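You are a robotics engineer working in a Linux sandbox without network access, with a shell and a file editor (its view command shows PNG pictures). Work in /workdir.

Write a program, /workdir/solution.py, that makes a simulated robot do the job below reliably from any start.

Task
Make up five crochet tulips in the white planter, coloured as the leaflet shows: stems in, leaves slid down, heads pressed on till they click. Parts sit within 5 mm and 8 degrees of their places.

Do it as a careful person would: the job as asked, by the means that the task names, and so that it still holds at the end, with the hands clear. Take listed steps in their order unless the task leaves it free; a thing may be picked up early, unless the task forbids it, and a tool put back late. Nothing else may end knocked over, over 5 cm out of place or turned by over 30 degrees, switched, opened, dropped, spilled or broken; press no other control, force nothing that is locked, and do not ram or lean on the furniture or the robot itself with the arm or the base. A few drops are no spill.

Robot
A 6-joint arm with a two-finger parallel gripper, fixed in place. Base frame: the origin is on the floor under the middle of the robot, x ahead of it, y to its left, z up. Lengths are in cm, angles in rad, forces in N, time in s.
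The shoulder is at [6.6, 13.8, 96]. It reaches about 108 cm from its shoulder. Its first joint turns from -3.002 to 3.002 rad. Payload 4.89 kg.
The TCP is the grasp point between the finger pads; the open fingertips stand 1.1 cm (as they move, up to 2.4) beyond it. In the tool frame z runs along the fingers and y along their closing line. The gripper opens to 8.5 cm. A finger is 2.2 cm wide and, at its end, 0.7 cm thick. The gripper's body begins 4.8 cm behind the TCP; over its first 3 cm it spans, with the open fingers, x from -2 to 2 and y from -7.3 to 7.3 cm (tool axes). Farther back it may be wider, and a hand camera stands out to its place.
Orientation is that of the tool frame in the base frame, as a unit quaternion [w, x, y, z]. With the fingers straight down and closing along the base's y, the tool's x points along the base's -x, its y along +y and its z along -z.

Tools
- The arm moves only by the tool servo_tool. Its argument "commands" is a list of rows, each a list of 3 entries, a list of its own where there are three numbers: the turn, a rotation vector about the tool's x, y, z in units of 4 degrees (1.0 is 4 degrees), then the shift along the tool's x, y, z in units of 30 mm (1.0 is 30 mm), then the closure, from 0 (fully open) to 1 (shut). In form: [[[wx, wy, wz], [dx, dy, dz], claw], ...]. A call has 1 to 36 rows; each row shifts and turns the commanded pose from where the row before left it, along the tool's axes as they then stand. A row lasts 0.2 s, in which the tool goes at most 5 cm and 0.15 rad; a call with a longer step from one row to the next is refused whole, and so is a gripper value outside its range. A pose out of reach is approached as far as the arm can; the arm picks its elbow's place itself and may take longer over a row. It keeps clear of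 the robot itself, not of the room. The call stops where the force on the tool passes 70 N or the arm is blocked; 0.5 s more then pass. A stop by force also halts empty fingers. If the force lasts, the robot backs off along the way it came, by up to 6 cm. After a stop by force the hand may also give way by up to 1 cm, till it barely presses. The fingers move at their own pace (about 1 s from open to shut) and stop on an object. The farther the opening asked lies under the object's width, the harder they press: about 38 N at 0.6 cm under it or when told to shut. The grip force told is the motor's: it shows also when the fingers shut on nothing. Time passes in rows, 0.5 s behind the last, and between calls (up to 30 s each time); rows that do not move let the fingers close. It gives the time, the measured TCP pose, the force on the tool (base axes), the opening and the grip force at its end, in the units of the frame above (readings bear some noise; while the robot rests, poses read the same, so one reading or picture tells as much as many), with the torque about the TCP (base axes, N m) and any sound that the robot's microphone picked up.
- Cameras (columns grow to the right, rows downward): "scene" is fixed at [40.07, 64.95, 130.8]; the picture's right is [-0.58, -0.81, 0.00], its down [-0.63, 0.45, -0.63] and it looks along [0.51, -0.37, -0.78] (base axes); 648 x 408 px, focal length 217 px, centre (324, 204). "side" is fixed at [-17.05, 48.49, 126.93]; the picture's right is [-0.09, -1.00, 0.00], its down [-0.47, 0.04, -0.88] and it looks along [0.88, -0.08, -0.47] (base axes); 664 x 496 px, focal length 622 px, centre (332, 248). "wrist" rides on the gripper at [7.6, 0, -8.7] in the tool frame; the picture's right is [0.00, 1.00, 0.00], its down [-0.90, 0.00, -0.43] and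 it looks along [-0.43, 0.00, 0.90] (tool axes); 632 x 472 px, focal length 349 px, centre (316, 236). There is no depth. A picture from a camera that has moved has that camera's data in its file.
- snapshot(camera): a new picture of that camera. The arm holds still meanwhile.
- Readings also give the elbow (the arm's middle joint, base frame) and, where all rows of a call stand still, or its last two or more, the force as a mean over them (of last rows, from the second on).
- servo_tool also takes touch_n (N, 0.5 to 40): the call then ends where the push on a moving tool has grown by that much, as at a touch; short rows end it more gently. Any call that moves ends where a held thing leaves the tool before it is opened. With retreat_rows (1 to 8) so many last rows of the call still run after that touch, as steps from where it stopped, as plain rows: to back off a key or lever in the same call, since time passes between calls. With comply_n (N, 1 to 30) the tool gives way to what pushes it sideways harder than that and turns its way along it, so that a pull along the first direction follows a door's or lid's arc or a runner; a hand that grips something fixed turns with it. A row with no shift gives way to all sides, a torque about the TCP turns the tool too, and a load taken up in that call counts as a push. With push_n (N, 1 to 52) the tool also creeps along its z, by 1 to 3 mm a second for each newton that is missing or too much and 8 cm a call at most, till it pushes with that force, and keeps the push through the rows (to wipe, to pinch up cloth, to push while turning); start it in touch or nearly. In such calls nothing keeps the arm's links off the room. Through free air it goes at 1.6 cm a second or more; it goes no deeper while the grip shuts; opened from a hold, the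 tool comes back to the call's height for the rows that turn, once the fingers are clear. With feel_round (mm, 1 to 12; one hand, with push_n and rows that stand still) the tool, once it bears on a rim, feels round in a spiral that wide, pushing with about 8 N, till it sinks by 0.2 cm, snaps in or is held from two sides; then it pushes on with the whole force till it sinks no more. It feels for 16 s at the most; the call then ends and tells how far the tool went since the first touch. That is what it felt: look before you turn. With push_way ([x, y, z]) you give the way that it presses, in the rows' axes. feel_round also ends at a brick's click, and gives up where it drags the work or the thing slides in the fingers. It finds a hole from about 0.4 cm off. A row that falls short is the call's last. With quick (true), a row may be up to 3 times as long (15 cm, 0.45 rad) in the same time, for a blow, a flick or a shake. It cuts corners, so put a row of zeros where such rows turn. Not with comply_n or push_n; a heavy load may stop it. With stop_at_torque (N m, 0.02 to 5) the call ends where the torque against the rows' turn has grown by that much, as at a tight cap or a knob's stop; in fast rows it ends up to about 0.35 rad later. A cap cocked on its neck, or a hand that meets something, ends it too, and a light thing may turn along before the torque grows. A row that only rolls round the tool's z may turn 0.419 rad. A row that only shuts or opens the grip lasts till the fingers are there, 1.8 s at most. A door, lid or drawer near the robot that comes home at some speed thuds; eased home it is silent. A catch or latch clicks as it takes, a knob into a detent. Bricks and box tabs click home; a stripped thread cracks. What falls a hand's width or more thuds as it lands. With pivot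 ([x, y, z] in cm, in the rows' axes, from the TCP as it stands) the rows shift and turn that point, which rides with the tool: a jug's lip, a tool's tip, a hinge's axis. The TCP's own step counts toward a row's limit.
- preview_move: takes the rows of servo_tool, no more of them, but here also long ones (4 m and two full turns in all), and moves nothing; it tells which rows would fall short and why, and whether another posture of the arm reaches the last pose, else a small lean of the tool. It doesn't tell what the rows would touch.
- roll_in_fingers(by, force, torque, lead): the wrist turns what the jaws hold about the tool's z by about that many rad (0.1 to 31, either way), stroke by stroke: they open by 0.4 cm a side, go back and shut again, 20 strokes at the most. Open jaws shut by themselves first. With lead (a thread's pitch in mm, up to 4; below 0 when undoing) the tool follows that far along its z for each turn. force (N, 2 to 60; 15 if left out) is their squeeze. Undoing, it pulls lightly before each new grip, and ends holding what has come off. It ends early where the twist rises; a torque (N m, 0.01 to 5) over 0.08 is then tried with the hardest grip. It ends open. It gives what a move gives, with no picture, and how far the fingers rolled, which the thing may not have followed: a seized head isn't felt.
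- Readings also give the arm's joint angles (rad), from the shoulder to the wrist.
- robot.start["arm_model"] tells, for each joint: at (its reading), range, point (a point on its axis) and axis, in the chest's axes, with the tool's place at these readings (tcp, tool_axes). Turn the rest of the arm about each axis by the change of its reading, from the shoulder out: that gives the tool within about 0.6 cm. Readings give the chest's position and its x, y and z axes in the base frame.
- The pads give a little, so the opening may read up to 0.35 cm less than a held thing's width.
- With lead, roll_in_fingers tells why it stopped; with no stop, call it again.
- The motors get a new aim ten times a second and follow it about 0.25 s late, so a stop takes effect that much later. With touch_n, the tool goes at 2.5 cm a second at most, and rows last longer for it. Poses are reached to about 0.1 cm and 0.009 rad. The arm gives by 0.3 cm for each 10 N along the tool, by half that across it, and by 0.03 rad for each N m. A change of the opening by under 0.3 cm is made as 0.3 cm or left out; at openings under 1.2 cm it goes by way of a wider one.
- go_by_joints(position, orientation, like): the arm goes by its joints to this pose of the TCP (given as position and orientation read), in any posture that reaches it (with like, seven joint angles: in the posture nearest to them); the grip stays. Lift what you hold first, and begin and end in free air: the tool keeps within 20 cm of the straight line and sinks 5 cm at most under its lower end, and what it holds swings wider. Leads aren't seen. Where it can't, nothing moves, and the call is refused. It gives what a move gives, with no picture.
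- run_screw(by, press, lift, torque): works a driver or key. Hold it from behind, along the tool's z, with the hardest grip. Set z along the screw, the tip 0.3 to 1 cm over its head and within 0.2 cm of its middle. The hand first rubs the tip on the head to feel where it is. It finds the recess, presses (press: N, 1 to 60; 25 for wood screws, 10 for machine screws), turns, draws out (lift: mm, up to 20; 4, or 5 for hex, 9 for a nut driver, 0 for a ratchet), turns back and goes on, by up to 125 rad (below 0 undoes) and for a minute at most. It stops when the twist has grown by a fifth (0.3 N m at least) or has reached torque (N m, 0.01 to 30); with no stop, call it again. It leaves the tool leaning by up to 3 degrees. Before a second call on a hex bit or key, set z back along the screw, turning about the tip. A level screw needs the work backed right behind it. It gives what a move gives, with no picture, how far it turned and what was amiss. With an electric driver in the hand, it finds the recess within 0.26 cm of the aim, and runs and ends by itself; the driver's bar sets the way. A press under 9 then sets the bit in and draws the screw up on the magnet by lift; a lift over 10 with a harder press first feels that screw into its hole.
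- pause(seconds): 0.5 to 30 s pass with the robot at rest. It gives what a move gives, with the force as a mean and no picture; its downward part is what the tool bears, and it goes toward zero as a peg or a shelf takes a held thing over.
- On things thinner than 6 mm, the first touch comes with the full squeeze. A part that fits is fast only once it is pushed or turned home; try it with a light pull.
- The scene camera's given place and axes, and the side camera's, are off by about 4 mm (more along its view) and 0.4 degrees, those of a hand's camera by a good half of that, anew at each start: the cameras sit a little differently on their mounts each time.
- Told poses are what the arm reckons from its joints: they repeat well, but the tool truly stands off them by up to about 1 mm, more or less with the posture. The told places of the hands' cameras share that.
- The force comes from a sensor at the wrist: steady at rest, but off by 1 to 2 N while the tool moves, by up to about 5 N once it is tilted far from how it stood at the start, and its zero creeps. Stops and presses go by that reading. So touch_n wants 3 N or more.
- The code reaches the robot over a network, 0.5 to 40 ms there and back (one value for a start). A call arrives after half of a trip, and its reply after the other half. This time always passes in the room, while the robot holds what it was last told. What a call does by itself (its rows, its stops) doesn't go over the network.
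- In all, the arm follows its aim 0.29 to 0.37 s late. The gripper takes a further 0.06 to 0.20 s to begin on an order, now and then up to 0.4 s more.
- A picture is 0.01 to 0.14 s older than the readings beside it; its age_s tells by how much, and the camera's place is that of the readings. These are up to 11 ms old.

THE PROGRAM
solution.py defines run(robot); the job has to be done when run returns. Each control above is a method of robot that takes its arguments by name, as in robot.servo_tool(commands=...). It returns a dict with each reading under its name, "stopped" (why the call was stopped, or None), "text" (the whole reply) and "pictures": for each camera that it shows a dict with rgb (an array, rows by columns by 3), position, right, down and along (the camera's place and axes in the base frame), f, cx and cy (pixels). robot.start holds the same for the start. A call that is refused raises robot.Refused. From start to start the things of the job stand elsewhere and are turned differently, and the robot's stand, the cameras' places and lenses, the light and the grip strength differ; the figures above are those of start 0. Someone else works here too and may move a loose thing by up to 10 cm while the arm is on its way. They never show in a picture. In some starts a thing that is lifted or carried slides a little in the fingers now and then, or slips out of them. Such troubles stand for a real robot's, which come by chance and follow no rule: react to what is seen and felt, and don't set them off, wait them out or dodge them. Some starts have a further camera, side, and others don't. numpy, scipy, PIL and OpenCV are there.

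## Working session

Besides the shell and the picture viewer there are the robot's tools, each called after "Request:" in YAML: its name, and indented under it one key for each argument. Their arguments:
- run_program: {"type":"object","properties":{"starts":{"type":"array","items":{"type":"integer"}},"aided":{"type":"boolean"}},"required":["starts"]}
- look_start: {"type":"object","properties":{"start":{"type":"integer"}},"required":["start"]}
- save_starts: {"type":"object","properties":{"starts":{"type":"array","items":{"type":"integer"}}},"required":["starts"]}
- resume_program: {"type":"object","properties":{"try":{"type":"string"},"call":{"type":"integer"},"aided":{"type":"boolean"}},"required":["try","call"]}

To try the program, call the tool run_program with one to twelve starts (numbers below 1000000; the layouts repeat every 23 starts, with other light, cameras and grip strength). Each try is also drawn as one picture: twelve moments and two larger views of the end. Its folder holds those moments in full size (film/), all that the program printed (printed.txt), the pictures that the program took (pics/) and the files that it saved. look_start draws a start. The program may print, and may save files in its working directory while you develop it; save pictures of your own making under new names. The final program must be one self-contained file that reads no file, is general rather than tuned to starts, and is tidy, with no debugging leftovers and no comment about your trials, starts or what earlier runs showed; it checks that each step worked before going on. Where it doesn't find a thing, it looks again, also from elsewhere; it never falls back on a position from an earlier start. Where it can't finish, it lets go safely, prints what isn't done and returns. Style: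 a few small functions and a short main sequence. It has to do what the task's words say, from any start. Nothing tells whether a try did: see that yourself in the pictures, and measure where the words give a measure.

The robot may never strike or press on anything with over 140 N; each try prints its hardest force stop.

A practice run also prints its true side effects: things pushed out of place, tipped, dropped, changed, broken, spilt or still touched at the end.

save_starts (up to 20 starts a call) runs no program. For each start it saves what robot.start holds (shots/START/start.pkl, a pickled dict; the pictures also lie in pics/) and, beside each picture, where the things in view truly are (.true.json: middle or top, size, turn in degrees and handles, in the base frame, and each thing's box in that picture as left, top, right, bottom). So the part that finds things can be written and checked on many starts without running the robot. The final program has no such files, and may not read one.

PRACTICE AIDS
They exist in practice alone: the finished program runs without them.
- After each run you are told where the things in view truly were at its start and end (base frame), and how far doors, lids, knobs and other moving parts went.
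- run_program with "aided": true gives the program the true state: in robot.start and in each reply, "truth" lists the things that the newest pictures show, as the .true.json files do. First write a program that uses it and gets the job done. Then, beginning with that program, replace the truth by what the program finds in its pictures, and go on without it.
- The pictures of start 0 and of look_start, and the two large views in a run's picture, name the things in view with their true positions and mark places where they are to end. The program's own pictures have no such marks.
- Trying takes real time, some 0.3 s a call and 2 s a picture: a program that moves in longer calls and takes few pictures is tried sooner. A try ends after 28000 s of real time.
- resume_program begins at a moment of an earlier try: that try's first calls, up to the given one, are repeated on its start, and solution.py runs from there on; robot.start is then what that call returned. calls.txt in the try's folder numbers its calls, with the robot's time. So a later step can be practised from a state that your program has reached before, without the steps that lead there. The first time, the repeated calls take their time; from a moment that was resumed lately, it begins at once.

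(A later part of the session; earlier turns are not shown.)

```bash
cd /workdir; cat src/g_hand.py src/h_skills.py
```

```text
# ---------------------------------------------------------------- moving and looking

class Hand:
    """The robot's arm, gripper and hand camera."""

    def __init__(self, robot):
        self.robot, self.reading = robot, robot.start
        self.planner, self.lens = Planner(Arm(robot.start)), Lens()
        self.gap, self.load, self.grip, self.heard = FULL_GAP, None, None, ""
        self.commanded = self.pose

    @property
    def pose(self):
        orientation = Rotation.from_quat(np.roll(self.reading["orientation"], -1))
        return shift(self.reading["position"]) @ turn(orientation.as_rotvec())

    @property
    def balls(self):
        """The hand and its load as balls; a load is a Thing in the tool's frame."""
        parts = [hand_balls(round(max(self.gap, self.reading["finger_gap"]), 1))]
        parts += [balls_of(self.load.solids)] if self.load else []
        return [np.concatenate(column) for column in zip(*parts)]

    def servo(self, poses, **options):
        """Goes through these poses, one a row. Tells whether it got there without touching anything."""
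        for k in range(0, len(poses), 36):
            batch = poses[k:k + 36]
            steps = inverse(np.concatenate([[self.commanded], batch[:-1]])) @ batch
            rows = [[(w / (4 * DEG)).tolist(), (d / 3).tolist(), float(1 - self.gap / FULL_GAP)]
                    for w, d in zip(rotvec(steps), place(steps))]
            try:
                self.reading = self.robot.servo_tool(commands=rows, **options)
            except self.robot.Refused as refusal:
                raise Trouble(f"a move was refused ({refusal})") from refusal
            self.heard += str(self.reading.get("heard") or "")
            stopped, short = self.reading["stopped"], "out of reach" in self.reading["text"]
            if short or stopped and "as much as was asked" not in stopped: note("STOPPED", self.reading["text"].replace("\n", " | "))  # dev
            drift = 1 if stopped or short else 0.25 * (apart(batch[-1], self.pose) < 0.2)
            self.commanded = blend(batch[-1], self.pose, [drift])[0]
            if self.load and self.reading["finger_gap"] < max(SHUT, (self.grip.width or 0) / 2 - 0.1):
                self.load = None
                raise Trouble("the part has slipped out of the fingers")
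            if "blocked" in (stopped or "") or short and apart(batch[-1], self.pose) > 0.3:
                self.planner.arm.barred += list(np.nan_to_num(self.planner.arm.joints(batch[-1:]), nan=9))
                raise Trouble("the arm was held up")
            if stopped:
                return False
        return True

    def slide(self, T, step=1.5, **options):
        """Goes straight to a nearby pose."""
        start = self.pose
        count = int(max(apart(start, T) / step, np.linalg.norm(rotvec(inverse(start) @ T)) / 0.06)) + 1
        return self.servo(blend(start, T, np.arange(1, count + 1) / count), **options)

    def slide_load(self, P, step=1.5, **options):
        """Takes the load straight to a nearby pose."""
        start = self.pose @ self.load.pose
        count = int(max(apart(start, P) / step, np.linalg.norm(rotvec(inverse(start) @ P)) / 0.05)) + 1
        return self.servo(blend(start, P, np.arange(1, count + 1) / count) @ inverse(self.load.pose), **options)

    def set_gap(self, gap):
        self.gap = gap
        self.servo(np.array([self.pose]))

    def swing_forward(self):
        """Swings the raised arm about its first joint, if need be, till it is well away from its mast."""
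        arm = self.planner.arm
        q = arm.joints(self.pose)
        swing = np.clip(q[0], -1.45, 2.4) - q[0]
        if abs(swing) > 0.02:
            angles = np.linspace(0, swing, int(abs(swing) / 0.03) + 2)[1:]
            self.servo(arm.pose(q + np.outer(angles, [1, 0, 0, 0, 0, 1])))

    def route(self, T, solids):
        """The corners of a way to a pose, with as wide a margin as can be had, or None."""
        ways = (self.planner.way(self.pose, T, self.balls, solids, margin) for margin in (3.0, 1.5, 0.6))
        return next(filter(None, ways), None)

    def travel(self, T, solids):
        """Goes to a pose by a way that keeps clear of the solids."""
        corners_ahead = self.route(T, solids)
        if not corners_ahead:
            raise Trouble("there is no clear way")
        for corner in corners_ahead:
            start = self.pose
            length = apart(start, corner)
            count = int(max(length / 2.6, (self.planner.extent(start, corner) - length) / 1.2)) + 2
            eased = (1 - np.cos(np.pi * np.arange(1, count + 1) / count)) / 2
            if not self.servo(self.planner.sweep(start, corner, eased)):
                raise Trouble("the hand met something on its way")

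    def look(self):
        picture = self.robot.snapshot(camera="wrist")["pictures"]["wrist"]
        keep(picture, self)  # dev
        return View(picture, self.lens, self.reading["finger_gap"])

    def look_at(self, target, eye, solids, roll=None):
        """A picture of a point from about that eye, with the wrist's roll near the one asked."""
        arm = self.planner.arm
        now = arm.joints(self.pose)
        for pull in range(0, 33, 4):
            nearer = eye - pull * unit(eye * [1, 1, 0]) + 0.2 * pull * Z * bool(self.load)
            poses = frame(nearer, target - nearer, circle(1, 24)) @ inverse(CAMERA)
            q = arm.joints(poses)
            cost = np.abs(q - now).sum(-1) if roll is None else np.abs(q[:, 5] - roll)
            cost[(arm.slack(q) < 0.08) | (self.planner.clearance(poses, self.balls, solids, 3.0) < 3.0)] = np.inf
            if np.isfinite(cost.min()) and self.route(poses[cost.argmin()], solids):
                self.travel(poses[cost.argmin()], solids)
                return self.look()
        return None


def find_planter(hand, start):
    """The planter's pose: the fixed camera tells where the green parts are, the hand camera looks there."""
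    spots = []
    for name in ("scene", "side"):
        if name in start["pictures"]:
            view = View(start["pictures"][name], Lens())
            green = view.on_level(np.argwhere(view.labels == GREEN)[:, ::-1] * 1.0, hand.planner.arm.shoulder[2] - 17)
            green = green[np.abs(np.hypot(green[:, 0], green[:, 1]) - 75) < 40]
            spots += [green.mean(0)] if len(green) > 20 else []
    spots += [80 * heading(angle) + (hand.planner.arm.shoulder[2] - 17) * Z for angle in (0, -0.5, -1.0, 0.5, 1.0)]
    for spot in spots:
        out = unit(spot * [1, 1, 0])
        for ahead, aside in ((4, 0), (4, 11), (12, 0), (4, -11), (-6, 0)):
            target = spot + ahead * out + aside * np.cross(Z, out)
            view = hand.look_at(target, target + 38 * Z - 22 * out, [])
            pose = view and planter_from_rings(view)
            if pose is not None:
                return pose
    raise Trouble("the planter is not to be found")


SURVEY = (((0, -14, 30), (0, 0, 5), 0), ((-10, -2, 32), (0, 0, 5), -1.5), ((-20, -28, 36), (-16, -8, 0), 0),
          ((-42, -24, 36), (-32, -6, 0), 0), ((-40, -2, 38), (-30, -6, 0), 1.0), ((-18, 0, 38), (-16, -4, 0), 2.6),
          ((4, 2, 36), (2, 0, 0), 2.6), ((24, -2, 38), (18, -8, 0), 1.6), ((26, -24, 36), (20, -8, 0), 0.6),
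          ((8, -28, 36), (10, -6, 0), -0.2))


def survey(hand, bench, aside=0.0):
    """Pictures of the whole table from all round; the eyes and targets are in the planter's frame."""
    if not hand.load:
        hand.gap = FULL_GAP
    views = []
    for k, (eye, target, roll) in enumerate(SURVEY):
        offset = aside * heading(2.4 * k)
        target, eye = carry(bench.planter.pose, np.array([target + offset, eye + offset / 2]))
        views.append(hand.look_at(target, eye, bench.solids(), roll - 0.1 * aside))
    if sum(map(bool, views)) < 5:
        raise Trouble("the table cannot be looked over from here")
    return list(filter(None, views))


# ---------------------------------------------------------------- taking and placing

TIP_HEIGHT = STEM_LENGTH - STEM_DEPTH
# How deep a part goes in, how deep it has to be to count as caught, and the spacing of the search for its mouth.
FITS = {"stem": (STEM_DEPTH, 1.2, 0.12), "leaf": (TIP_HEIGHT, 2.0, 0.06), "head": (SOCKET_DEPTH, 0.5, 0.12)}
LIFT = {"stem": 3.6, "leaf": 2.5, "head": 2.5}


class Seat:
    """The place of one part in the planter, and the mouth (a hole or a stem's tip) that leads to it."""

    def __init__(self, bench, shape, hole):
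        self.bench, self.shape, self.hole = bench, shape, hole
        self.clicked, self.passed, self.mended = False, False, 0
        self.depth, self.caught, self.play = FITS[shape.name]

    @property
    def mouth(self):
        hole = self.bench.planter.pose @ shift(HOLES[self.hole])
        return Thing(RING, hole) if self.shape is STEM else Thing(TIP, hole @ shift(-STEM_DEPTH * Z))

    @property
    def goal(self):
        """The part as it is to end; leaves point across the planter."""
        pose = self.bench.planter.pose @ turn(np.pi / 2 * Z)
        pose[:3, 3] = self.mouth.middle - self.depth * Z
        return Thing(self.shape, pose)

    @property
    def part(self):
        """The part that is on this seat or on its way down to it."""
        for thing in self.bench.of(self.shape):
            off = place(thing.pose) - place(self.goal.pose)
            if np.hypot(off[0], off[1]) < 0.8 and -0.8 < off[2] < self.depth + 0.3 and axis(thing.pose)[2] > 0.8:
                return thing
        return None

    @property
    def done(self):
        """Whether the part is home; one that has passed once, or resists mending, is judged less strictly."""
        part, goal = self.part, self.goal
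        if not part:
            return False
        off, allowed = part.middle - goal.middle, 1.0 if self.passed else min(0.65 + 0.15 * self.mended, 1.0)
        home = abs(off[2]) < 0.45 and between(axis(part.pose), Z) < 7 * DEG
        if self.shape is LEAF:
            home &= abs(axis(part.pose, 0) @ axis(goal.pose, 1)) < np.sin(6.5 * DEG * allowed)
        elif self.shape is not STEM:
            home &= self.clicked and np.hypot(off[0], off[1]) < 0.5 * allowed
        self.passed |= home
        return home

    def rate(self, planner, grips, solids):
        """For each grip, the cost of seating the part with it, and the tool's pose when it lets go."""
        drops = (0, 2.5, 5, 7.2) if self.shape is LEAF else (0,)
        ends = [Thing(self.shape, shift(drop * Z) @ self.goal.pose) for drop in drops]
        rated = [planner.rate(grips.settled, end, solids, self.depth - drop + 1.5) for drop, end in zip(drops, ends)]
        costs = np.array([cost + 0.22 * drop for drop, (cost, _) in zip(drops, rated)])
        return costs.min(0), np.array([poses for _, poses in rated])[costs.argmin(0), np.arange(costs.shape[1])]


def grasp(hand, bench, part, grip, T):
    """Closes the fingers on a part, after a last look at it."""
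    hand.gap = grip.gap
    hand.travel(T @ shift(-STANDOFF * Z), bench.solids())
    view, screens = hand.look(), bench.screens()
    bench.glance(view)
    seen = at_rest(fit(part, [view], screens, (0.2, 0.2, 0.05, 0.02, 0.02, 0.05)))
    note(" look", part.shape.name, part.middle, seen.middle - part.middle, np.round(support(seen, [view], screens), 2))  # dev
    if support(seen, [view], screens)[0] > 0.4:
        T, part.pose = seen.pose @ inverse(part.pose) @ T, seen.pose
    elif share_missing(part, view, screens) > 0.2:
        raise Trouble(f"the {part.shape.name} has been moved")
    hand.slide(T @ shift(-0.6 * STANDOFF * Z))
    if not hand.slide(T, 0.5, touch_n=6) and apart(hand.pose, T) > 0.4:
        note(" inway", place(inverse(T) @ hand.pose), hand.reading["wrist_force"], hand.reading["moment"], "T", place(T), axis(T), axis(T, 1), hand.planner.clearance(np.array([hand.pose, T]), hand.balls, bench.solids([part]))); hand.look()  # dev
        raise Trouble(f"something is in the way of the {part.shape.name}")
    hand.set_gap(0.0)
    note(" grasp", hand.reading["finger_gap"], hand.reading["grasp_force"], place(inverse(T) @ hand.pose), hand.reading["wrist_force"])  # dev
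    if not max(SHUT, grip.width - 0.4) < hand.reading["finger_gap"] < grip.width + 0.35:
        hand.set_gap(grip.gap)
        raise Trouble(f"the fingers missed the {part.shape.name}")
    bench.things.remove(part)
    hand.load, hand.grip = Thing(part.shape, inverse(grip.pose if grip.settled is None else grip.settled)), grip


def refit_load(hand, views):
    """Finds how the part really sits in the fingers, even if it has turned or slid in them."""
    views, load = [view.from_tool() for view in views], hand.load
    sway, gain = (0.03, 0.25) if load.shape.name == "head" else (0.08, 0.12)
    best = fit(load, views, (), (0.25, 0.1, 0.25, 0.03, sway, 0.03))
    share = support(best, views, slack=2.5)[0]
    note(" load", best.middle - hand.load.middle, rotvec(best.pose @ inverse(hand.load.pose)) / DEG, np.round(support(best, views, slack=2.5), 2))  # dev
    slips = [turn(angle * DEG * Y) @ load.pose for angle in (0, 10, -10, 22, -22, 38, -38)]
    for pose in slips + [load.pose @ shift(slid * Z) for slid in (-1, -2, 1)]:
        if share > 0.8:
            break
        other = fit(Thing(load.shape, pose), views, (), (1, 0.15, 1, 0.05, 0.3, 0.05), 40)
        if support(other, views, slack=2.5)[0] > share + gain:
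            best, share = other, support(other, views, slack=2.5)[0]
            note("  slid", best.middle - hand.load.middle, rotvec(best.pose @ inverse(hand.load.pose)) / DEG, round(share, 2))  # dev
    if share > 0.25:
        hand.load = best


def vantage_points(hand, bench, mouth, P):
    """Two poses of the tool, with the load near P, from which the camera sees the mouth."""
    offsets = np.concatenate([circle(0, 1), circle(2.5, 8), circle(4.5, 8), circle(9, 8)])
    offsets = np.concatenate([offsets + height * Z for height in (2.2, 3.5, 5, 7.5)])
    poses = shift(offsets) @ P @ inverse(hand.load.pose)
    marks = mouth.middle + 0.6 * np.array([X, -X, Y, -Y, Z] + [-2 * Z, -4 * Z] * (mouth.shape is TIP))
    local = carry(inverse(poses), marks)
    bearing = carry(inverse(CAMERA), local)
    seen = np.all(np.abs(bearing[..., :2]) < bearing[..., 2:] * [0.75, 0.55], -1)
    for body in hand_solids(hand.reading["finger_gap"])[:10] + hand.load.solids:
        seen &= ~blocks_sight(place(CAMERA), local, body)
    eyes = place(poses @ CAMERA)
    for body in (body for head in HEADS.values() for thing in bench.of(head) for body in thing.solids):
        seen &= ~np.array([blocks_sight(eye, marks, body) for eye in eyes])
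    worth = seen.mean(1) - 0.04 * np.linalg.norm(offsets, axis=1)
    worth[hand.planner.clearance(poses, hand.balls, bench.solids()) < 0.6] = -np.inf
    rays = unit(mouth.middle - eyes)
    pairs = worth[:, None] + worth + 2.0 * np.minimum(between(rays[:, None], rays), 0.35)
    if not np.isfinite(pairs.max()):
        raise Trouble("there is no room over the planter")
    return sorted(poses[list(np.unravel_index(pairs.argmax(), pairs.shape))], key=lambda T: -T[2, 3])


def find_mouth(mouth, views):
    """The mouth as the pictures show it; a stem may lean any way in its hole."""
    foot = mouth.middle - STEM_LENGTH * Z
    leans = np.concatenate([circle(0, 1), circle(1.1 * DEG, 6), circle(2.2 * DEG, 11)])
    guesses = [Thing(mouth.shape, shift(foot) @ turn(lean) @ shift(-foot) @ mouth.pose) for lean in leans]
    fits = [fit(guess, views, (), (0.2, 0.2, 0.06, 0.003, 0.003, 0.003), 6) for guess in guesses]
    seen = max(fits, key=lambda fitted: support(fitted, views)[0] - 0.1 * np.linalg.norm(fitted.middle - mouth.middle))
    note(" mouth", seen.middle - mouth.middle, np.round(support(seen, views), 2))  # dev
    if support(seen, views)[0] < 0.2 or np.linalg.norm(seen.middle - mouth.middle) > 0.8:
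        raise Trouble("the planter or its stem is not where it was")
    return seen


def aim(hand, bench, seat, P):
    """Looks at the load and at the mouth together; gives the pose of the load with its foot at the mouth."""
    mouth, views = seat.mouth, []
    for T in vantage_points(hand, bench, mouth, shift(mouth.middle - place(P)) @ P):
        hand.travel(T, bench.solids())
        views.append(hand.look())
    refit_load(hand, views)
    return shift(find_mouth(mouth, views).middle - place(P)) @ P


def feel_in(hand, seat, P, spacing):
    """Lowers the load gently at the points of a spiral about P until it goes into the mouth."""
    height = 1.0
    hand.heard = ""  # dev
    for k in range(18):
        offset = spacing * np.sqrt(k) * heading(2.4 * k)
        hand.slide_load(shift(offset + height * Z) @ P)
        hand.slide_load(shift(offset - (seat.caught + 0.25) * Z) @ P, 0.12, touch_n=3.5)
        foot = hand.pose @ hand.load.pose
        note(" peck", offset[:2], place(foot) - place(P), hand.reading["wrist_force"], hand.heard)  # dev
        height = place(foot)[2] - place(P)[2] + 0.4
        if height < 0.4 - seat.caught:
            return True
        if height > 1.1:
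            break
        hand.slide_load(shift(0.4 * Z) @ foot)
    hand.slide_load(shift(max(height, 1.2) * Z) @ P, 0.5)
    return False


def height_of(hand, P):
    """How far the load is above the pose P."""
    return place(hand.pose @ hand.load.pose)[2] - place(P)[2]


def push_home(hand, seat, P):
    """Takes a load that is in its mouth down to P. Tells whether it may be let go."""
    with contextlib.suppress(Trouble):
        if seat.shape.name == "head":
            return press_on(hand, seat, P)
        for force in (7, 10, 14, 18):
            hand.slide_load(shift((height_of(hand, P) + 0.3 * (force > 7)) * Z) @ P, 0.15)
            if hand.slide_load(shift(min(height_of(hand, P), 0.6) * Z) @ P, 0.5, touch_n=force):
                break
            note(" stuck", place(hand.pose @ hand.load.pose) - place(P), hand.reading["wrist_force"])  # dev
        hand.slide_load(shift(-0.3 * Z) @ P, 0.15, touch_n=5)
        note(" home", place(hand.pose @ hand.load.pose) - place(P), hand.reading["wrist_force"], hand.heard)  # dev
    if not hand.load:
        raise Trouble("the part has slipped out of the fingers")
    return True


def press_on(hand, seat, P):
    """Presses a head harder and harder till it clicks, unless it has missed the stem's tip."""
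    hand.heard, clicked = "", seat.clicked
    for force in (6, 12, 20, 30, 42):
        hand.slide_load(shift(-(0.3 + 0.035 * force) * Z) @ P, 0.12, touch_n=force)
        note(" press", force, place(hand.pose @ hand.load.pose) - place(P), hand.reading["wrist_force"], hand.heard)  # dev
        clicked = clicked or "snap" in hand.heard or "click" in hand.heard
        if clicked or abs(height_of(hand, P)) > 0.42:
            break
    seat.clicked = clicked or abs(height_of(hand, P)) < 0.2
    hand.slide_load(shift((height_of(hand, P) + 2.0 * (not seat.clicked)) * Z) @ P, 0.1 if seat.clicked else 0.4)
    return seat.clicked


def let_go(hand, bench, expected):
    """Opens, backs away, and looks whether the part has stayed as expected."""
    hand.load = None
    hand.set_gap(hand.grip.gap)
    bench.things.append(expected)
    hand.slide(hand.pose @ shift(-3 * Z), 0.6)
    poses = hand.pose @ shift(np.outer(np.linspace(3 - STANDOFF, 0, 7), Z))
    hand.slide(poses[np.argmax(hand.planner.arm.slack(hand.planner.arm.joints(poses)) > 0)])
    view, screens = hand.look(), bench.screens()
    seen = fit(expected, [view], screens, (0.15, 0.15, 0.1, 0.02, 0.02, 0.3))
    note(" left", seen.middle - expected.middle, rotvec(seen.pose @ inverse(expected.pose)) / DEG, np.round(support(seen, [view], screens), 2))  # dev
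    if support(seen, [view], screens)[0] < 0.3:
        raise Trouble(f"the {expected.shape.name} has not stayed where it was put")
    expected.pose = at_rest(seen).pose


def insert(hand, bench, seat, T):
    """Puts the load on its seat; T is the tool's pose at the end."""
    P = T @ hand.load.pose
    above = place(P)[2] - seat.mouth.middle[2]
    for attempt in range(3):
        start = aim(hand, bench, seat, P)
        line = shift(np.outer(np.linspace(above, 0, 6), Z)) @ start @ inverse(hand.load.pose)
        if hand.planner.clearance(line, hand_balls(round(hand.reading["finger_gap"], 1)), bench.solids()).min() < -0.1:
            raise Trouble("the part has shifted in the fingers")
        hand.travel(shift(1.2 * Z) @ line[-1], bench.solids())
        seat.clicked = seat.passed = False
        if feel_in(hand, seat, start, seat.play * (1 + 0.4 * attempt)):
            lean = (place(start) - place(P)) * (seat.shape is not STEM)
            found = place(hand.pose @ hand.load.pose) - place(start)
            if push_home(hand, seat, shift((found - lean) * [1, 1, 0] + above * Z) @ start):
                return let_go(hand, bench, seat.goal)
    raise Trouble(f"the {seat.shape.name} does not go in")


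def set_down(hand, bench, T):
    """Puts the load down on the table; T is the tool's pose at the end."""
    P = T @ hand.load.pose
    hand.travel(shift(2.0 * Z) @ T, bench.solids())
    view = hand.look()
    bench.glance(view)
    refit_load(hand, [view])
    hand.slide_load(shift(0.8 * Z) @ P)
    hand.slide_load(shift(-0.3 * Z) @ P, 0.1, touch_n=3.5)
    note(" down", place(hand.pose @ hand.load.pose) - place(P))  # dev
    let_go(hand, bench, Thing(hand.load.shape, P))
```

```bash
cd /workdir; cat src/i_job.py src/j_main.py src/z_dev.py
```

```text
# ---------------------------------------------------------------- the job

ORDER = ((STEM, range(5)), (LEAF, range(5)), (HEADS[RED], [2]), (HEADS[YELLOW], [1, 3]), (HEADS[PINK], [0, 4]))
RESTS = {"leaf": [np.eye(4), shift([-4, 0, 0.82]) @ turn(72 * DEG * Y), shift([0, 4, 0.87]) @ turn(86 * DEG * X)],
         "head": [shift([-2.4, 0, 1.8]) @ turn(np.pi / 2 * Y)], "stem": [shift([-7.1, 0, 0.4]) @ turn(np.pi / 2 * Y)]}
Effort = collections.namedtuple("Effort", "kind brush drop")
EFFORTS = (Effort("plain", 0, 0), Effort("rough", 0, 0), Effort("pinch", 0, 0.4))


def room_about(thing, solids):
    centres, radii = balls_of(thing.solids)
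    return min((distance(centres, body) - radii).min() for body in solids)


class Job:
    """Decides from what is on the bench what to do next, and does it."""

    def __init__(self, hand, bench):
        self.hand, self.bench, self.planner = hand, bench, hand.planner
        self.seats = [Seat(bench, shape, hole) for shape, holes in ORDER for hole in holes]
        self.spare_moves, self.setbacks, self.most_done, self.rounds_held = 6, 0, 0, 0
        self.dice = np.random.default_rng(0)

    def open_seats(self):
        """The unfinished seats of the leaflet's next step, the farthest first."""
        left = [seat for seat in self.seats if not seat.done]
        step = [seat for seat in left if seat.shape is left[0].shape]
        return sorted(step, key=lambda seat: -np.linalg.norm(seat.mouth.middle[:2]))

    def loose(self, *shapes):
        """The parts of these shapes that are not on a seat."""
        seated = [seat.part for seat in self.seats]
        return [thing for thing in self.bench.things if thing.shape in shapes and thing not in seated]

    def solids_later(self, part):
        """What will stand about a loose part when its turn comes."""
        gone = self.loose(STEM) + (self.loose(LEAF) if part.shape is not LEAF else [])
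        row = [seat.goal for seat in self.seats if seat.shape.name != "head" or part.shape is not LEAF]
        return self.bench.solids(gone + [part]) + [body for thing in row for body in thing.solids]

    def free_spots(self, shape, solids):
        """Poses in which a part could rest on bare table, spot by spot, the roomiest first."""
        ground = self.bench.ground
        cells = ground.cells[::3, ::3].reshape(-1, 3)
        bare = ndimage.binary_dilation(ground.bare, iterations=5)[::3, ::3].ravel()
        cells = cells[bare & (ground.inside(cells) > 3.5)]
        room = np.min([distance(cells + height * Z, body) for body in solids for height in (1.5, 7)], 0)
        reach = np.linalg.norm(cells - self.planner.arm.shoulder, axis=1)
        worth = np.minimum(room, 8) + 0.5 * np.minimum(ground.inside(cells), 9) - 0.3 * np.maximum(reach - 85, 0)
        worth -= 0.04 * np.linalg.norm(cells - self.bench.planter.middle, axis=1)
        worth[room < 3.2] = -np.inf
        for _ in range(8):
            if np.isfinite(worth.max()):
                spot = cells[worth.argmax()]
                worth[np.linalg.norm(cells - spot, axis=1) < 5] = -np.inf
                rests = (Thing(shape, level_pose([*spot, yaw]) @ rest)
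                         for rest in RESTS[shape.name] for yaw in np.arange(10) * np.pi / 5)
                yield [rest for rest in rests if room_about(rest, solids) > 1.0]

    def stopover(self, part, grips, costs, onward, later, drop=0.0):
        """The best way to put a part down, or let it drop a little, so that an onward grip can take it."""
        best, now, lift = (np.inf, None, None), self.bench.solids([part]), LIFT[part.shape.name]
        usable = np.argsort(costs)[:min(np.isfinite(costs).sum(), 14)]
        for rests in self.free_spots(part.shape, now + later) if len(usable) else ():
            for rest in rests:
                released = Thing(rest.shape, shift(drop * Z) @ rest.pose)
                down, poses = self.planner.rate(grips[usable].settled, released, now, 2.0)
                down += costs[usable]
                if down.min() < best[0]:
                    again = (self.planner.rate(onward, rest, later, lift)[0] + onward.cost).min() if onward else 0
                    if down.min() + again < best[0]:
                        best = (down.min() + again, usable[down.argmin()], poses[down.argmin()])
            if best[0] < costs.min() + 2.6:
                break
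        return best

    def picks(self, part, grips, brush=0.0, lift=None):
        """The cost and the tool's pose for each grip on a part, if the hand may brush other things by so much.

        A part that lies under another costs more. After setbacks some whim varies the choice.
        """
        solids, lift = self.bench.solids([part]), lift or LIFT[part.shape.name]
        costs, poses = self.planner.rate(grips, part, [(T, half, radius - brush) for T, half, radius in solids], lift)
        under = room_about(Thing(part.shape, shift((lift + 1.5) * Z) @ part.pose), solids) < 0
        return costs + grips.cost + 3 * under + 0.5 * self.setbacks * self.dice.random(len(costs)), poses

    def onward_grips(self, seat):
        """The grips that suit a seat, with what they cost there."""
        grips = grips_for(seat.shape.name)
        costs = seat.rate(self.planner, grips, self.bench.solids())[0] + grips.cost
        return Grips(row._replace(cost=cost) for row, cost in zip(grips.rows, costs) if np.isfinite(cost))

    def take(self, part, grip, T):
        """Grips a part and lifts it till it is free."""
        grasp(self.hand, self.bench, part, grip, T)
        self.rounds_held = 0
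        lifts = shift(np.outer(LIFT[part.shape.name] + np.arange(0, 9, 2), Z)) @ self.hand.pose
        free = self.planner.clearance(lifts, self.hand.balls, self.bench.solids()) > 0.2
        self.hand.slide(lifts[free.argmax()], 0.8)

    def shift_part(self, parts, onward, efforts, later=None):
        """Moves one of the parts to where it can be gripped better. Tells whether there is such a move."""
        for (rough, brush, drop), part in itertools.product(efforts, parts):
            if rough == "pinch":
                grips = self.planner.pinches(part, self.bench.solids([part]))
            else:
                grips = grips_for(part.shape.name, rough == "rough")
            if not grips.rows:
                continue
            costs, poses = self.picks(part, grips, brush)
            cost, k, T = self.stopover(part, grips, costs, onward, later or self.bench.solids([part]), drop)
            if np.isfinite(cost):
                note("SHIFT", part.shape.name, part.middle, "to", place(T), round(cost, 2), k, rough, brush, drop)  # dev
                self.take(part, grips.rows[k], poses[k])
                set_down(self.hand, self.bench, T)
                return True
        return False

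    def make_room(self):
        """Brings forward a part that the stems would shut in. Tells whether there was one."""
        for part in self.loose(LEAF, *HEADS.values()):
            grips, later, lift = grips_for(part.shape.name), self.solids_later(part), LIFT[part.shape.name]
            if not getattr(part, "reachable", False) and self.spare_moves:
                part.reachable = True
                then = self.planner.rate(grips, part, later, lift + 4)[0].min()
                now = self.bench.solids([part])
                if then > 1.6 and then >= self.planner.rate(grips, part, now, lift)[0].min() + 0.3:
                    self.spare_moves -= 1
                    if self.shift_part([part], grips, EFFORTS[:2], later):
                        return True
        return False

    def mend(self, seat):
        """Grips a part that is on its seat but not home, and takes it there."""
        part, grips = seat.part, Grips(row for row in grips_for(seat.shape.name).rows if row.settled is None)
        costs, poses = self.picks(part, grips, 0.1 * self.setbacks, 0.1)
        homes = seat.goal.pose @ spins_of(seat.shape)
        motion = homes[np.linalg.norm(rotvec(inverse(homes) @ part.pose), axis=1).argmin()] @ inverse(part.pose)
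        costs += np.minimum(self.planner.costs(motion @ poses, grips.gap, self.bench.solids([part]), 0.1), 10)
        if not np.isfinite(costs.min()):
            raise Trouble(f"the {seat.shape.name} cannot be reached on its seat")
        k = costs.argmin()
        note("MEND", seat.shape.name, seat.hole, k, costs[k], "t", self.hand.reading["clock"])  # dev
        grasp(self.hand, self.bench, part, grips.rows[k], poses[k])
        seat.mended += 1
        held = self.hand.pose @ self.hand.load.pose
        push_home(self.hand, seat, homes[np.linalg.norm(rotvec(inverse(homes) @ held), axis=1).argmin()])
        let_go(self.hand, self.bench, seat.goal)

    def carry_on(self, seats):
        """Seats what the hand already holds; if that cannot be done or keeps failing, puts it down."""
        load, solids = self.hand.load, self.bench.solids()
        grip = Grips([self.hand.grip._replace(pose=inverse(load.pose), settled=None)])
        self.rounds_held += 1
        for seat in seats if self.rounds_held % 4 else ():
            cost, T = seat.rate(self.planner, grip, solids)
            if seat.shape is load.shape and not seat.part and np.isfinite(cost[0]):
                return insert(self.hand, self.bench, seat, T[0])
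        for drop in (0.0, 1.0, 2.0, 3.5):
            cost, _, T = self.stopover(load, grip, np.zeros(1), None, solids, drop)
            if np.isfinite(cost):
                return set_down(self.hand, self.bench, T)
        raise Trouble("there is no place to put the part down")

    def step(self):
        """Seats one more part, or does what has to come before that."""
        seats = self.open_seats()
        shape, grips = seats[0].shape, grips_for(seats[0].shape.name)
        if self.hand.load:
            return self.carry_on(seats)
        for seat in seats:
            if seat.part:
                return self.mend(seat)
        if len(seats) == 5 and shape is STEM and self.make_room():
            return None
        parts = self.loose(shape)
        if not parts:
            raise Trouble(f"a {shape.name} is missing")
        picks = [self.picks(part, grips) for part in parts]
        costs = np.array([cost for cost, _ in picks])
        for seat in seats:
            seating, ends = seat.rate(self.planner, grips, self.bench.solids())
            total = costs + seating
            if np.isfinite(total.min()):
                i, k = np.unravel_index(total.argmin(), total.shape)
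                note("PLACE", shape.name, seat.hole, "grip", k, np.round([costs[i, k], seating[k], grips.cost[k]], 2), "t", self.hand.reading["clock"])  # dev
                self.take(parts[i], grips.rows[k], picks[i][1][k])
                return insert(self.hand, self.bench, seat, ends[k])
        onward = self.onward_grips(seats[0])
        if onward.rows and self.shift_part([parts[i] for i in np.argsort(costs.min(1))], onward, EFFORTS):
            return None
        raise Trouble(f"no grip gets a {shape.name} to its place")

    def advance(self):
        """Takes steps while a seat is open; each further part that is home wipes out the setbacks."""
        for _ in range(30):
            done = sum(seat.done for seat in self.seats)
            if done > self.most_done:
                self.most_done, self.setbacks = done, 0
            if self.open_seats():
                self.step()


# ---------------------------------------------------------------- the main sequence

PATIENCE = 8
FAULTS = (Trouble, ValueError, IndexError, cv2.error)


def set_up(hand, start):
    """Finds the planter, learns the hand camera from it, and finds all the rest."""
    hand.swing_forward()
    bench = Bench(Thing(PLANTER, find_planter(hand, start)))
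    hand.planner.level = bench.level
    views = survey(hand, bench)
    bench.planter.pose = calibrate(views, bench.planter.pose)
    hand.planner.level = bench.level
    balance_colours(views, bench.planter.pose)
    bench.study(views)
    dump(bench, views)  # dev
    return bench


def take_stock(hand, bench):
    """Looks the table over, and again from other sides while something is missing."""
    views = []
    for aside in (0, 5, -5):
        fresh = survey(hand, bench, aside)
        views += fresh
        for chosen in (fresh, views)[:1 + bool(aside)]:
            bench.study(chosen, hand.load)
            dump(bench, chosen)  # dev
            if not bench.missing(hand.load):
                return


def back_off(hand, bench):
    """Takes the hand out of a tight place or an awkward posture, the freest way."""
    start, solids, planner = hand.pose, bench.solids(), hand.planner
    if planner.clearance(start[None], hand.balls, solids)[0] < 1.5:
        inward = unit((planner.arm.shoulder - place(start)) * [1, 1, 0])
        ways = (6 * Z,) if hand.load else (-6 * axis(start), 6 * Z)
        ends = [shift(way + pull * inward) @ start for way in ways for pull in (0, 2, 5, -4)]
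        lines = [blend(start, end, np.linspace(0.2, 1, 5)) for end in ends]
        rooms = [planner.clearance(line, hand.balls, solids, 0.6) @ [1, 1, 1, 1, 3] for line in lines]
        hand.slide(ends[np.argmax(rooms)], 0.8, touch_n=10)


def work(job):
    """Does the job. After any trouble, and at the end, it looks the whole table over."""
    sure = not job.bench.missing()
    while job.setbacks < PATIENCE:
        try:
            if not sure:
                back_off(job.hand, job.bench)
                take_stock(job.hand, job.bench)
                if not job.open_seats():
                    return
            job.advance()
        except FAULTS as trouble:
            print("Looking again:", trouble)
        sure, job.setbacks = False, job.setbacks + 1


def give_up(job):
    """Puts down what the hand still holds, and takes the hand up and away."""
    hand, bench = job.hand, job.bench
    for _ in range(3):
        with contextlib.suppress(*FAULTS):
            back_off(hand, bench)
            if hand.load:
                take_stock(hand, bench)
                job.carry_on([])
    with contextlib.suppress(*FAULTS):
        hand.look_at(bench.planter.middle, carry(bench.planter.pose, np.array([SURVEY[0][0]]))[0], bench.solids())


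def run(robot):
    hand = Hand(robot)
    try:
        job = Job(hand, set_up(hand, robot.start))
    except FAULTS as trouble:
        print("Nothing is done:", trouble)
        return
    work(job)
    undone = [seat for seat in job.seats if not seat.done]
    if undone:
        give_up(job)
        print("Not done:", ", ".join(f"the {seat.shape.name} of tulip {seat.hole + 1}" for seat in undone))
    note("END", hand.reading["clock"])  # dev
import pickle as _pk, time as _tm
_LOG=[]; _DUMPS=[]
np.set_printoptions(precision=2,suppress=True,linewidth=200)
import builtins as _b
def note(*a):
    with open('notes.txt','a') as f: _b.print(*a,file=f)
def print(*a): _b.print(*a,flush=True); note('PRINT',*a)
def keep(picture,hand):
    _LOG.append(({k:v for k,v in picture.items() if k!='rgb'},{k:v for k,v in hand.reading.items() if k not in('pictures','text')},hand.load and (hand.load.shape.name,hand.load.shape.colour,hand.load.pose)))
    _pk.dump(dict(log=_LOG,mount=hand.lens.mount,cast=hand.lens.cast,dumps=_DUMPS),open('log.pkl','wb'))
def dump(bench,views):
    _DUMPS.append((len(_LOG),len(views),[(t.shape.name,t.shape.colour,t.pose.copy()) for t in bench.things]))
    note("STUDY pic",len(_LOG),len(bench.things),"things; weakest",np.sort([t.share for t in bench.things if t.shape not in STANDING])[:3])
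```

```bash
cd /workdir; cat ed.py sim.py drops.py hook.py drop_hook.py dev.py
```

```text
def sub(name,*pairs):
    p=f'/workdir/src/{name}.py'; s=open(p).read()
    for a,b in zip(pairs[::2],pairs[1::2]):
        assert s.count(a)==1,(name,s.count(a),a)
        s=s.replace(a,b)
    open(p,'w').write(s)
def cut(name,start,end,new):
    p=f'/workdir/src/{name}.py'; s=open(p).read()
    assert s.count(start)==1,(name,s.count(start),start)
    i=s.index(start); j=s.index(end,i+1) if end else len(s)
    open(p,'w').write(s[:i]+new+s[j:])
from dev import *
import dev
SH={'block':BLOCK,'rack':RACK,'planter':PLANTER,'stem':STEM,'leaf':LEAF}
def getbench(s):
    T,fixed,g=pickle.load(open(f'v/bench{s}.pkl','rb'))
    th=[Thing(SH.get(n) or HEADS[c],P) for n,c,P in T]; b=Bench(th[0]); b.things=th; b.fixed=fixed; b.ground=Ground.__new__(Ground); b.ground.__dict__=g
    return b
class FR:
    Refused=KeyError
    def __init__(s,st): s.start=st
    def servo_tool(s,commands,**k):
        T=s.h.pose
        for w,d,c in commands:
            assert np.linalg.norm(w)*4*DEG<0.15 and np.linalg.norm(d)*3<5,(w,d)
            T=T@shift(np.array(d)*3)@turn(np.array(w)*4*DEG)
        r=dict(s.h.reading); r.update(position=place(T),orientation=np.roll(Rotation.from_matrix(T[:3,:3]).as_quat(),1),stopped=None,finger_gap=max(s.h.gap,(s.h.grip.width or 1) if s.h.load else 0),clock=r['clock']+.2*len(commands)+.5)
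        return r
def fgrasp(hand,bench,part,grip,T):
    hand.gap=grip.gap; hand.travel(T@shift(-STANDOFF*Z),bench.solids()); hand.slide(T); hand.gap=0
    bench.things.remove(part); hand.load=Thing(part.shape,inverse(grip.pose if grip.settled is None else grip.settled)); hand.grip=grip
def frelease(hand,bench,T,th):
    hand.slide(T); hand.load=None; hand.gap=hand.grip.gap; hand.slide(T@shift(-STANDOFF*Z)); bench.things.append(th)
def finsert(hand,bench,seat,T):
    P=T@hand.load.pose; S=shift(seat.mouth.middle-place(P))@P
    for V in vantage_points(hand,bench,seat.mouth,S): hand.travel(V,bench.solids())
    hand.travel(shift(1.2*Z)@S@inverse(hand.load.pose),bench.solids()); OUT[-1]+=f"^{place(P)[2]-place(seat.goal.pose)[2]:.0f}"*bool(place(P)[2]-place(seat.goal.pose)[2]>1)
    frelease(hand,bench,T,seat.goal); seat.clicked=True
def fdown(hand,bench,T):
    hand.travel(shift(2*Z)@T,bench.solids()); frelease(hand,bench,T,Thing(hand.load.shape,T@hand.load.pose))
def fnote(*a):
    if a[0]=='PLACE':
        G=grips_for(a[1]).pose[a[4]]; B=inverse(BLADE)@G
        ang=np.degrees(np.arctan2(B[1,2],-B[2,2])) if a[1]=='leaf' else np.degrees(np.arctan2(G[2,0],-G[2,2]))
        OUT.append(f"{a[1][0]}{a[2]}"+(f"({ang:.0f}|{a[5][0]:.1f},{a[5][1]:.1f})" if a[5][0]+a[5][1]>1.5 else ""))
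    elif a[0]=='SHIFT': OUT.append(f"SHIFT-{a[1]}({a[5]}{a[7][0] if a[7]!='plain' else ''}{a[7][1] if a[7]!='plain' else ''}{a[8] or ''})")
dev.grasp,dev.insert,dev.set_down,dev.note=fgrasp,finsert,fdown,fnote
_tr=Hand.travel
def tr(self,T,solids): self.goal=T; _tr(self,T,solids)
Hand.travel=tr
if __name__=='__main__':
  for s in map(int,sys.argv[1:]):
    OUT=[]; t=time.time(); st=pickle.load(open(f'shots/{s}/start.pkl','rb')); r=FR(st); h=r.h=Hand(r); b=getbench(s); h.planner.level=b.level; j=Job(h,b)
    try:
        for n in range(40):
            if all(x.done for x in j.seats): break
            j.step()
    except Trouble as e:
        OUT.append('!!! '+str(e)); import traceback; OUT.append(str([f.name for f in traceback.extract_tb(e.__traceback__)][1:]))
        pickle.dump(([(t.shape.name,t.shape.colour,t.pose) for t in b.things],h.pose,h.gap,h.load and h.load.pose,getattr(h,'goal',None)),open(f'v/fail{s}.pkl','wb'))
        for p in j.loose(j.open_seats()[0].shape) if 'no grip' in str(e) else ():
            G=grips_for(p.shape.name); L=inverse(b.planter.pose)@p.pose
            OUT.append(f"\n    at {place(L)} up {axis(L)} x {axis(L,0)} reach {np.linalg.norm((p.middle-h.planner.arm.shoulder)[:2]):.0f} free {np.isfinite(h.planner.rate(G,p,[],2.5)[0]).sum()} fixed {np.isfinite(h.planner.rate(G,p,b.fixed,2.5)[0]).sum()} all {np.isfinite(h.planner.rate(G,p,b.solids([p]),2.5)[0]).sum()} of {len(G.rows)}")
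        if 'way' in str(e): OUT.append(f"\n    from {place(inverse(b.planter.pose)@h.pose)} {h.planner.arm.joints(h.pose)} to {place(inverse(b.planter.pose)@h.goal)} {h.planner.arm.joints(h.goal)} tight {h.planner.clearance(np.array([h.pose,h.goal]),h.balls,b.solids())}")
    print(s,f'[{time.time()-t:.0f}s]',' '.join(OUT),flush=True)
from sim import *
LIE={'leaf':RESTS['leaf'][1:],'head':RESTS['head'],'stem':RESTS['stem']}
def case(n):
    rng=np.random.default_rng(n); s=n%23; s=s if __import__("os").path.exists(f"v/bench{s}.pkl") else (n//23)%5+7; name=('stem','leaf','head')[(n//23)%3]
    st=pickle.load(open(f'shots/{s}/start.pkl','rb')); r=FR(st); h=r.h=Hand(r); h.reading=dict(h.reading,text=''); b=getbench(s); h.planner.level=b.level; j=Job(h,b)
    first={'stem':0,'leaf':5,'head':10}[name]; k=first+rng.integers(5)
    order=[]
    for shape,_ in ORDER: order+=sorted([x for x in j.seats if x.shape is shape],key=lambda x:-np.linalg.norm(x.mouth.middle[:2]))
    for seat in order[:k]:
        L=j.loose(seat.shape); b.things.remove(L[rng.integers(len(L))]); b.things.append(seat.goal); seat.clicked=True
    seat=order[k]; L=j.loose(seat.shape); src=L[rng.integers(len(L))]; b.things.remove(src); solids=b.solids()
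    for _ in range(3000):
        u=min(rng.random()*2,1); p=src.middle+u*(seat.mouth.middle-src.middle)+rng.normal(size=3)*6; p[2]=b.level
        for t in b.things:
            if t.shape in STANDING and distance(p+.1*Z,t.solids[0])<-0.05 and distance(p+t.solids[0][1][2]*Z,t.solids[0])<-0.6: p[2]=b.level+2*t.solids[0][1][2]; break
        th=Thing(seat.shape,level_pose([*p,rng.random()*6.3])@LIE[name][rng.integers(len(LIE[name]))])
        if room_about(th,solids)>-0.12 and b.ground.inside(p)>2 and (p[2]==b.level or rng.random()<.3): break
    b.things.append(th); j.spare_moves=0
    for x in j.loose(seat.shape):
        if x is not th: x.late=True
    return h,b,j,th,seat
def describe(b,th):
    L=inverse(b.planter.pose)@th.pose; c=carry(L,np.array([[0,0,{'stem':7.1,'leaf':4,'head':2.4}[th.shape.name]]]))[0]
    return f"{th.shape.name} at {np.round(c,1)} dir {np.degrees(np.arctan2(L[1,2],L[0,2])):.0f} up {L[2,2]:.2f}"
def one(n):
    import sim; OUT=sim.OUT=[]; t=time.time(); h,b,j,th,seat=case(n); d=describe(b,th); ok=True
    try:
        for _ in range(16):
            if all(x.done for x in j.seats if x.shape is seat.shape): break
            j.step()
        else: ok=False; OUT.append('LOOP')
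    except Trouble as e: ok=False; OUT.append('!!! '+str(e))
    return n,ok,f"{n} [{time.time()-t:.0f}s] {d}: "+' '.join(OUT)
if __name__=='__main__':
    from multiprocessing import Pool
    ns=eval(sys.argv[1])
    with Pool(int(sys.argv[2])) as p:
        for n,ok,txt in p.imap_unordered(one,ns): print('ok ' if ok else 'BAD',txt,flush=True)
# usage: hook.py RUN stems leaves heads   (digits of holes; - for none): dev build that can be resumed mid-job
import sys,os,pickle,subprocess,numpy as np
NAME=sys.argv[1]; cache=f"/workdir/v/seed_{NAME}.pkl"
if not os.path.exists(cache):
    from fp import *
    P=Pics(NAME); g=Ground(P.vs,P.bench.planter)
    pickle.dump((P.bench.planter.pose,P.lens.mount,P.lens.cast,g.walls),open(cache,'wb'))
pl,mount,cast,walls=pickle.load(open(cache,'rb'))
subprocess.run(['/workdir/build.sh'])
open('/workdir/solution.py','a').write(f'''
def set_up(hand,start):
    bench=Bench(Thing(PLANTER,np.array({pl.tolist()}))); hand.lens.mount=np.array({mount.tolist()}); hand.lens.cast=np.array({cast.tolist()}); hand.planner.level=bench.level
    bench.fixed=[(np.array(T),np.array(h),r) for T,h,r in {[(T.tolist(),h.tolist(),r) for T,h,r in walls]}]
    for shape,holes in zip((STEM,LEAF,None),{sys.argv[2:5]}):
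        for h in holes.strip('-'): bench.things.append(Seat(bench,shape or HEADS[(PINK,YELLOW,RED,YELLOW,PINK)[int(h)]],int(h)).goal)
    hand.gap=round(hand.reading["finger_gap"],1)
    hand.slide(shift(5*Z)@hand.pose)
    views=survey(hand,bench); bench.study(views); dump(bench,views); return bench
_ji=Job.__init__
def _init(self,*a):
    _ji(self,*a)
    for s in self.seats: s.clicked=bool(s.part)
Job.__init__=_init
PATIENCE={os.environ.get("PAT",8)}
''')

_PLAN={'stem':[2],'leaf':[2],'head':[2]}; _SEEN=collections.Counter(); _take=Job.take; _servo=Hand.servo; _ARM=[None]; _RNG=[]
def _take2(self,part,grip,T):
    _take(self,part,grip,T); _SEEN[part.shape.name]+=1
    if not _RNG: _RNG.append(np.random.default_rng(int(abs(part.middle[0])*1000)))
    if _SEEN[part.shape.name] in _PLAN[part.shape.name]: _ARM[0]=_RNG[0].choice([0.0,0.15,0.3,0.5])
def _servo2(self,poses,**o):
    if _ARM[0] is not None and self.load:
        k=int(_ARM[0]*len(poses)); _ARM[0]=None
        if k: _servo(self,poses[:k],**o)
        note('DROP',self.load.shape.name,place(self.pose@self.load.pose))
        self.robot.servo_tool(commands=[[[0,0,0],[0,0,0],1-(self.grip.width+1.0)/8.5]])
        poses=poses[k:]
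    return _servo(self,poses,**o)
Job.take=_take2; Hand.servo=_servo2
import sys,pickle,json,glob,time
from sheet import sheet
for f in sorted(x[:-3] for x in __import__('os').listdir('/workdir/src') if x[1]=='_'):
    exec(open(f'/workdir/src/{f}.py').read())
from builtins import print
def note(*a): print(*a)
PAL=np.array([[0,0,0],[90,130,190],[0,200,0],[255,120,200],[230,0,0],[255,230,0],[200,160,90],[100,50,20],[240,240,240],[90,90,90]],np.uint8)
def load(s):
    p=sorted(glob.glob(f'/workdir/runs/*_start{s}/survey.pkl'))[-1]
    d=pickle.load(open(p,'rb')); lens=Lens(); lens.mount=d['mount']
    return [View(p,lens,r['finger_gap']) for p,r in d['log']],d['planter'],d
def truth(s):
    return json.load(open(f'/workdir/shots/{s}/pics/000_scene.true.json'))['things']
np.set_printoptions(precision=2,suppress=True,linewidth=200)
def draw(view,things,scale=1,screens=()):
    im=cv2.resize(view.rgb[:,:,::-1],None,fx=scale,fy=scale,interpolation=cv2.INTER_CUBIC)
    for t in things:
        P,N,C=outline(view,t)
        for p in view.project(P):
            if np.abs(p).max()<2000: cv2.circle(im,tuple(np.rint(((p+.5)*scale-.5)*8).astype(int).tolist()),6,(255,0,255) if t.shape.name!='head' else (255,255,0),-1,cv2.LINE_AA,3)
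    return im
NAMES={PINK:'pink',RED:'red',YELLOW:'yellow'}
def tname(t):
    return {'stem':'tulip stem','leaf':'leaf pair','planter':'white planter'}.get(t.shape.name) or (NAMES[t.shape.colour]+' tulip head' if t.shape.name=='head' else None)
def tcentre(t):
    return carry(t.pose,np.array([[0,0,{'stem':7.1,'leaf':4.14,'planter':2.75,'head':2.45}[t.shape.name]]]))[0]
def check(bench,T,verbose=False):
    out=[]
    for t in T:
        c=[b for b in bench.things if tname(b)==t['name']]
        if not c: out.append('MISSING '+t['name']); continue
        b=min(c,key=lambda b:np.linalg.norm(tcentre(b)-t['centre'])); e=tcentre(b)-t['centre']; dt=between(axis(b.pose),Z)/DEG-t['tilt']
        if verbose or np.linalg.norm(e)>0.25 or abs(dt)>4 or getattr(b,'share',1)<.65: out.append(f"{t['name']} {e} tilt {t['tilt']}{dt:+.1f} s{getattr(b,'share',1):.2f}")
    return out
def topmap(bench,extra=()):
    g=bench.ground; im=np.repeat((g.bare*120).astype(np.uint8)[...,None],3,2)
    for body,col in [(b,(0,0,200)) for b in bench.fixed]+[(b,tuple(int(c) for c in PAL[t.shape.colour][::-1])) for t in bench.things for b in t.solids]+[(b,(255,0,0)) for b in extra]:
        P=carry(inverse(g.origin),corners(*body)); 
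        if body is bench.fixed[0]: P=P[P[:,2]>-1]
        uv=((P[:,:2]-[-70,-50])/CELL)[:,::-1]
        cv2.polylines(im,[cv2.convexHull(np.rint(uv).astype(np.int32))],True,col)
    return im.transpose(1,0,2)[::-1][30:230].copy()
```

```bash
cd /workdir; cat why.py why2.py calls.py fp.py t14.py; ls runs | tail -30
```

```text
from drops import *
def why(n):
    import sim; OUT=sim.OUT=[]; h,b,j,th,seat=case(n); d=describe(b,th); err=''
    try:
        for _ in range(16):
            if all(x.done for x in j.seats if x.shape is seat.shape): break
            j.step()
    except Trouble as e: err=str(e)[:12]
    if th not in b.things: return f"{n} {d} {err} (moved; load {bool(h.load)})",None
    G=grips_for(th.shape.name,True); lift=LIFT[th.shape.name]
    seated=[x.part for x in j.seats if x.part]; S=lambda ts:[bd for t in ts for bd in t.solids]
    sets={'none':[],'walls':b.fixed[:2],'clutter':b.fixed,'planter':b.fixed+b.planter.solids,'row':b.fixed+b.planter.solids+S(seated),'wood':b.fixed+S([t for t in b.things if t.shape in STANDING])+S(seated),'all':b.solids([th])}
    out=f"{n} {d} {err} reach {np.linalg.norm((th.middle-h.planner.arm.shoulder)[:2]):.0f} "+' '.join(f"{k}:{np.isfinite(h.planner.rate(G,th,v,lift)[0]).sum()}" for k,v in sets.items())
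    im=topmap(b,th.solids); im=im[:,60:290].copy(); cv2.putText(im,str(n),(3,15),0,.5,(255,255,255))
    return out,im
if __name__=='__main__':
    from multiprocessing import Pool
    with Pool(2) as p: R=p.map(why,eval(sys.argv[1]))
    for o,_ in R: print(o)
    sheet([i for _,i in R if i is not None],6,'v/sheet.png')
from drops import *
import traceback
for n in eval(sys.argv[1]):
    import sim; OUT=sim.OUT=[]; h,b,j,th,seat=case(n); d=describe(b,th)
    try:
        for _ in range(16):
            if all(x.done for x in j.seats if x.shape is seat.shape): break
            j.step()
    except Trouble as e:
        I=inverse(b.planter.pose); a=h.planner.arm; S=b.solids(); ends=np.array([h.pose,h.goal])
        print(n,d,[f.name for f in traceback.extract_tb(e.__traceback__)][2:-2],'from',place(I@h.pose),axis(I@h.pose),'q',a.joints(h.pose),'to',place(I@h.goal),axis(I@h.goal),a.joints(h.goal),'slack',a.slack(a.joints(ends)))
        print('   hand',h.planner.clearance(ends,hand_balls(round(h.reading['finger_gap'],1)),S),'all',h.planner.clearance(ends,h.balls,S))
        print('   up',h.planner.clearance(shift(np.outer(np.arange(0,14),Z))@h.pose,h.balls,S))
        print('   back',h.planner.clearance(h.pose@shift(np.outer(-np.arange(0,14),Z)),h.balls,S))
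import sys,glob
d=sorted(glob.glob(f'/workdir/runs/*{sys.argv[1]}'))[-1]
rows=[l.split() for l in open(d+'/calls.txt')]
pics=sorted(glob.glob(d+'/pics/*wrist.png'),key=lambda f:int(f.split('/')[-1].split('_')[0]))[1:]
snaps=[r for r in rows if r[3]=='snapshot']
print(len(pics),len(snaps))
lo,hi=(int(sys.argv[2]),int(sys.argv[3])) if len(sys.argv)>2 else (0,9999)
print(' '.join(f"{k}:c{r[0]}@{float(r[1]):.0f}" for k,r in enumerate(snaps) if lo<=k<hi))
if len(sys.argv)>4:
    import cv2,numpy as np
    ks=eval(sys.argv[4]); ims=[]
    for k in ks:
        im=cv2.imread(pics[k]); cv2.putText(im,f"{k} c{snaps[k][0]}",(5,30),0,1,(255,255,255),2); ims.append(cv2.resize(im,None,fx=float(sys.argv[5]),fy=float(sys.argv[5]),interpolation=cv2.INTER_AREA))
    n=int(1400/ims[0].shape[1]); ims+=[ims[0]*0]*(-len(ims)%n)
    cv2.imwrite('/workdir/v/sheet.png',np.vstack([np.hstack(ims[i:i+n]) for i in range(0,len(ims),n)]))
from dev import *
from PIL import Image
class Pics:
    def __init__(s,name):
        s.dir=sorted(glob.glob(f'/workdir/runs/*{name}'))[-1]
        s.files=sorted(glob.glob(s.dir+'/pics/*wrist.png'),key=lambda f:int(f.split('/')[-1].split('_')[0]))[1:]
        s.lens=Lens()
        for k in range(8):
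            p=planter_from_rings(s.view(k))
            if p is not None: break
        s.first=k+1; vs=[s.view(j) for j in range(k+1,k+11)]
        s.bench=Bench(Thing(PLANTER,calibrate(vs,p))); balance_colours(vs,s.bench.planter.pose); s.vs=vs
    def view(s,k,gap=8.5):
        p=json.load(open(s.files[k][:-3]+'json')); p['rgb']=np.array(Image.open(s.files[k]).convert('RGB'))
        return View(p,s.lens,gap)
from fp import *
P=Pics('026_start303')
v=[P.view(k,3.5) for k in (63,64)]
tv=[x.from_tool() for x in v]
load=Thing(HEADS[YELLOW],inverse(from_above(2.55,60,1.5))); print(load.middle,support(load,tv,slack=2.5))
class H: pass
h=H(); h.load=load
ims=[draw(tv[0],[load],2)[400:872,316:948]]
for _ in range(3): refit_load(h,v)
ims.append(draw(tv[0],[h.load],2)[400:872,316:948])
ims.append(cv2.resize(PAL[tv[0].labels][200:436,158:474,::-1],None,fx=2,fy=2,interpolation=0))
ims.append(cv2.resize(np.clip(tv[0].rgb[200:436,158:474,::-1]*2.5,0,255).astype(np.uint8),None,fx=2,fy=2))
sheet(ims,2,'v/sheet.png')
023_start128
023_start131
023_start133
023_start136
023_start137
025_start128
025_start131
025_start136
025_start200
026_start300
026_start301
026_start302
026_start303
026_start304
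026_start305
026_start306
026_start307
026_start308
026_start309
026_start310
026_start311
027_start303
027_start307
027_start308
027_start309
027_start310
028_start310
029_start310
030_start310
031_start303
```

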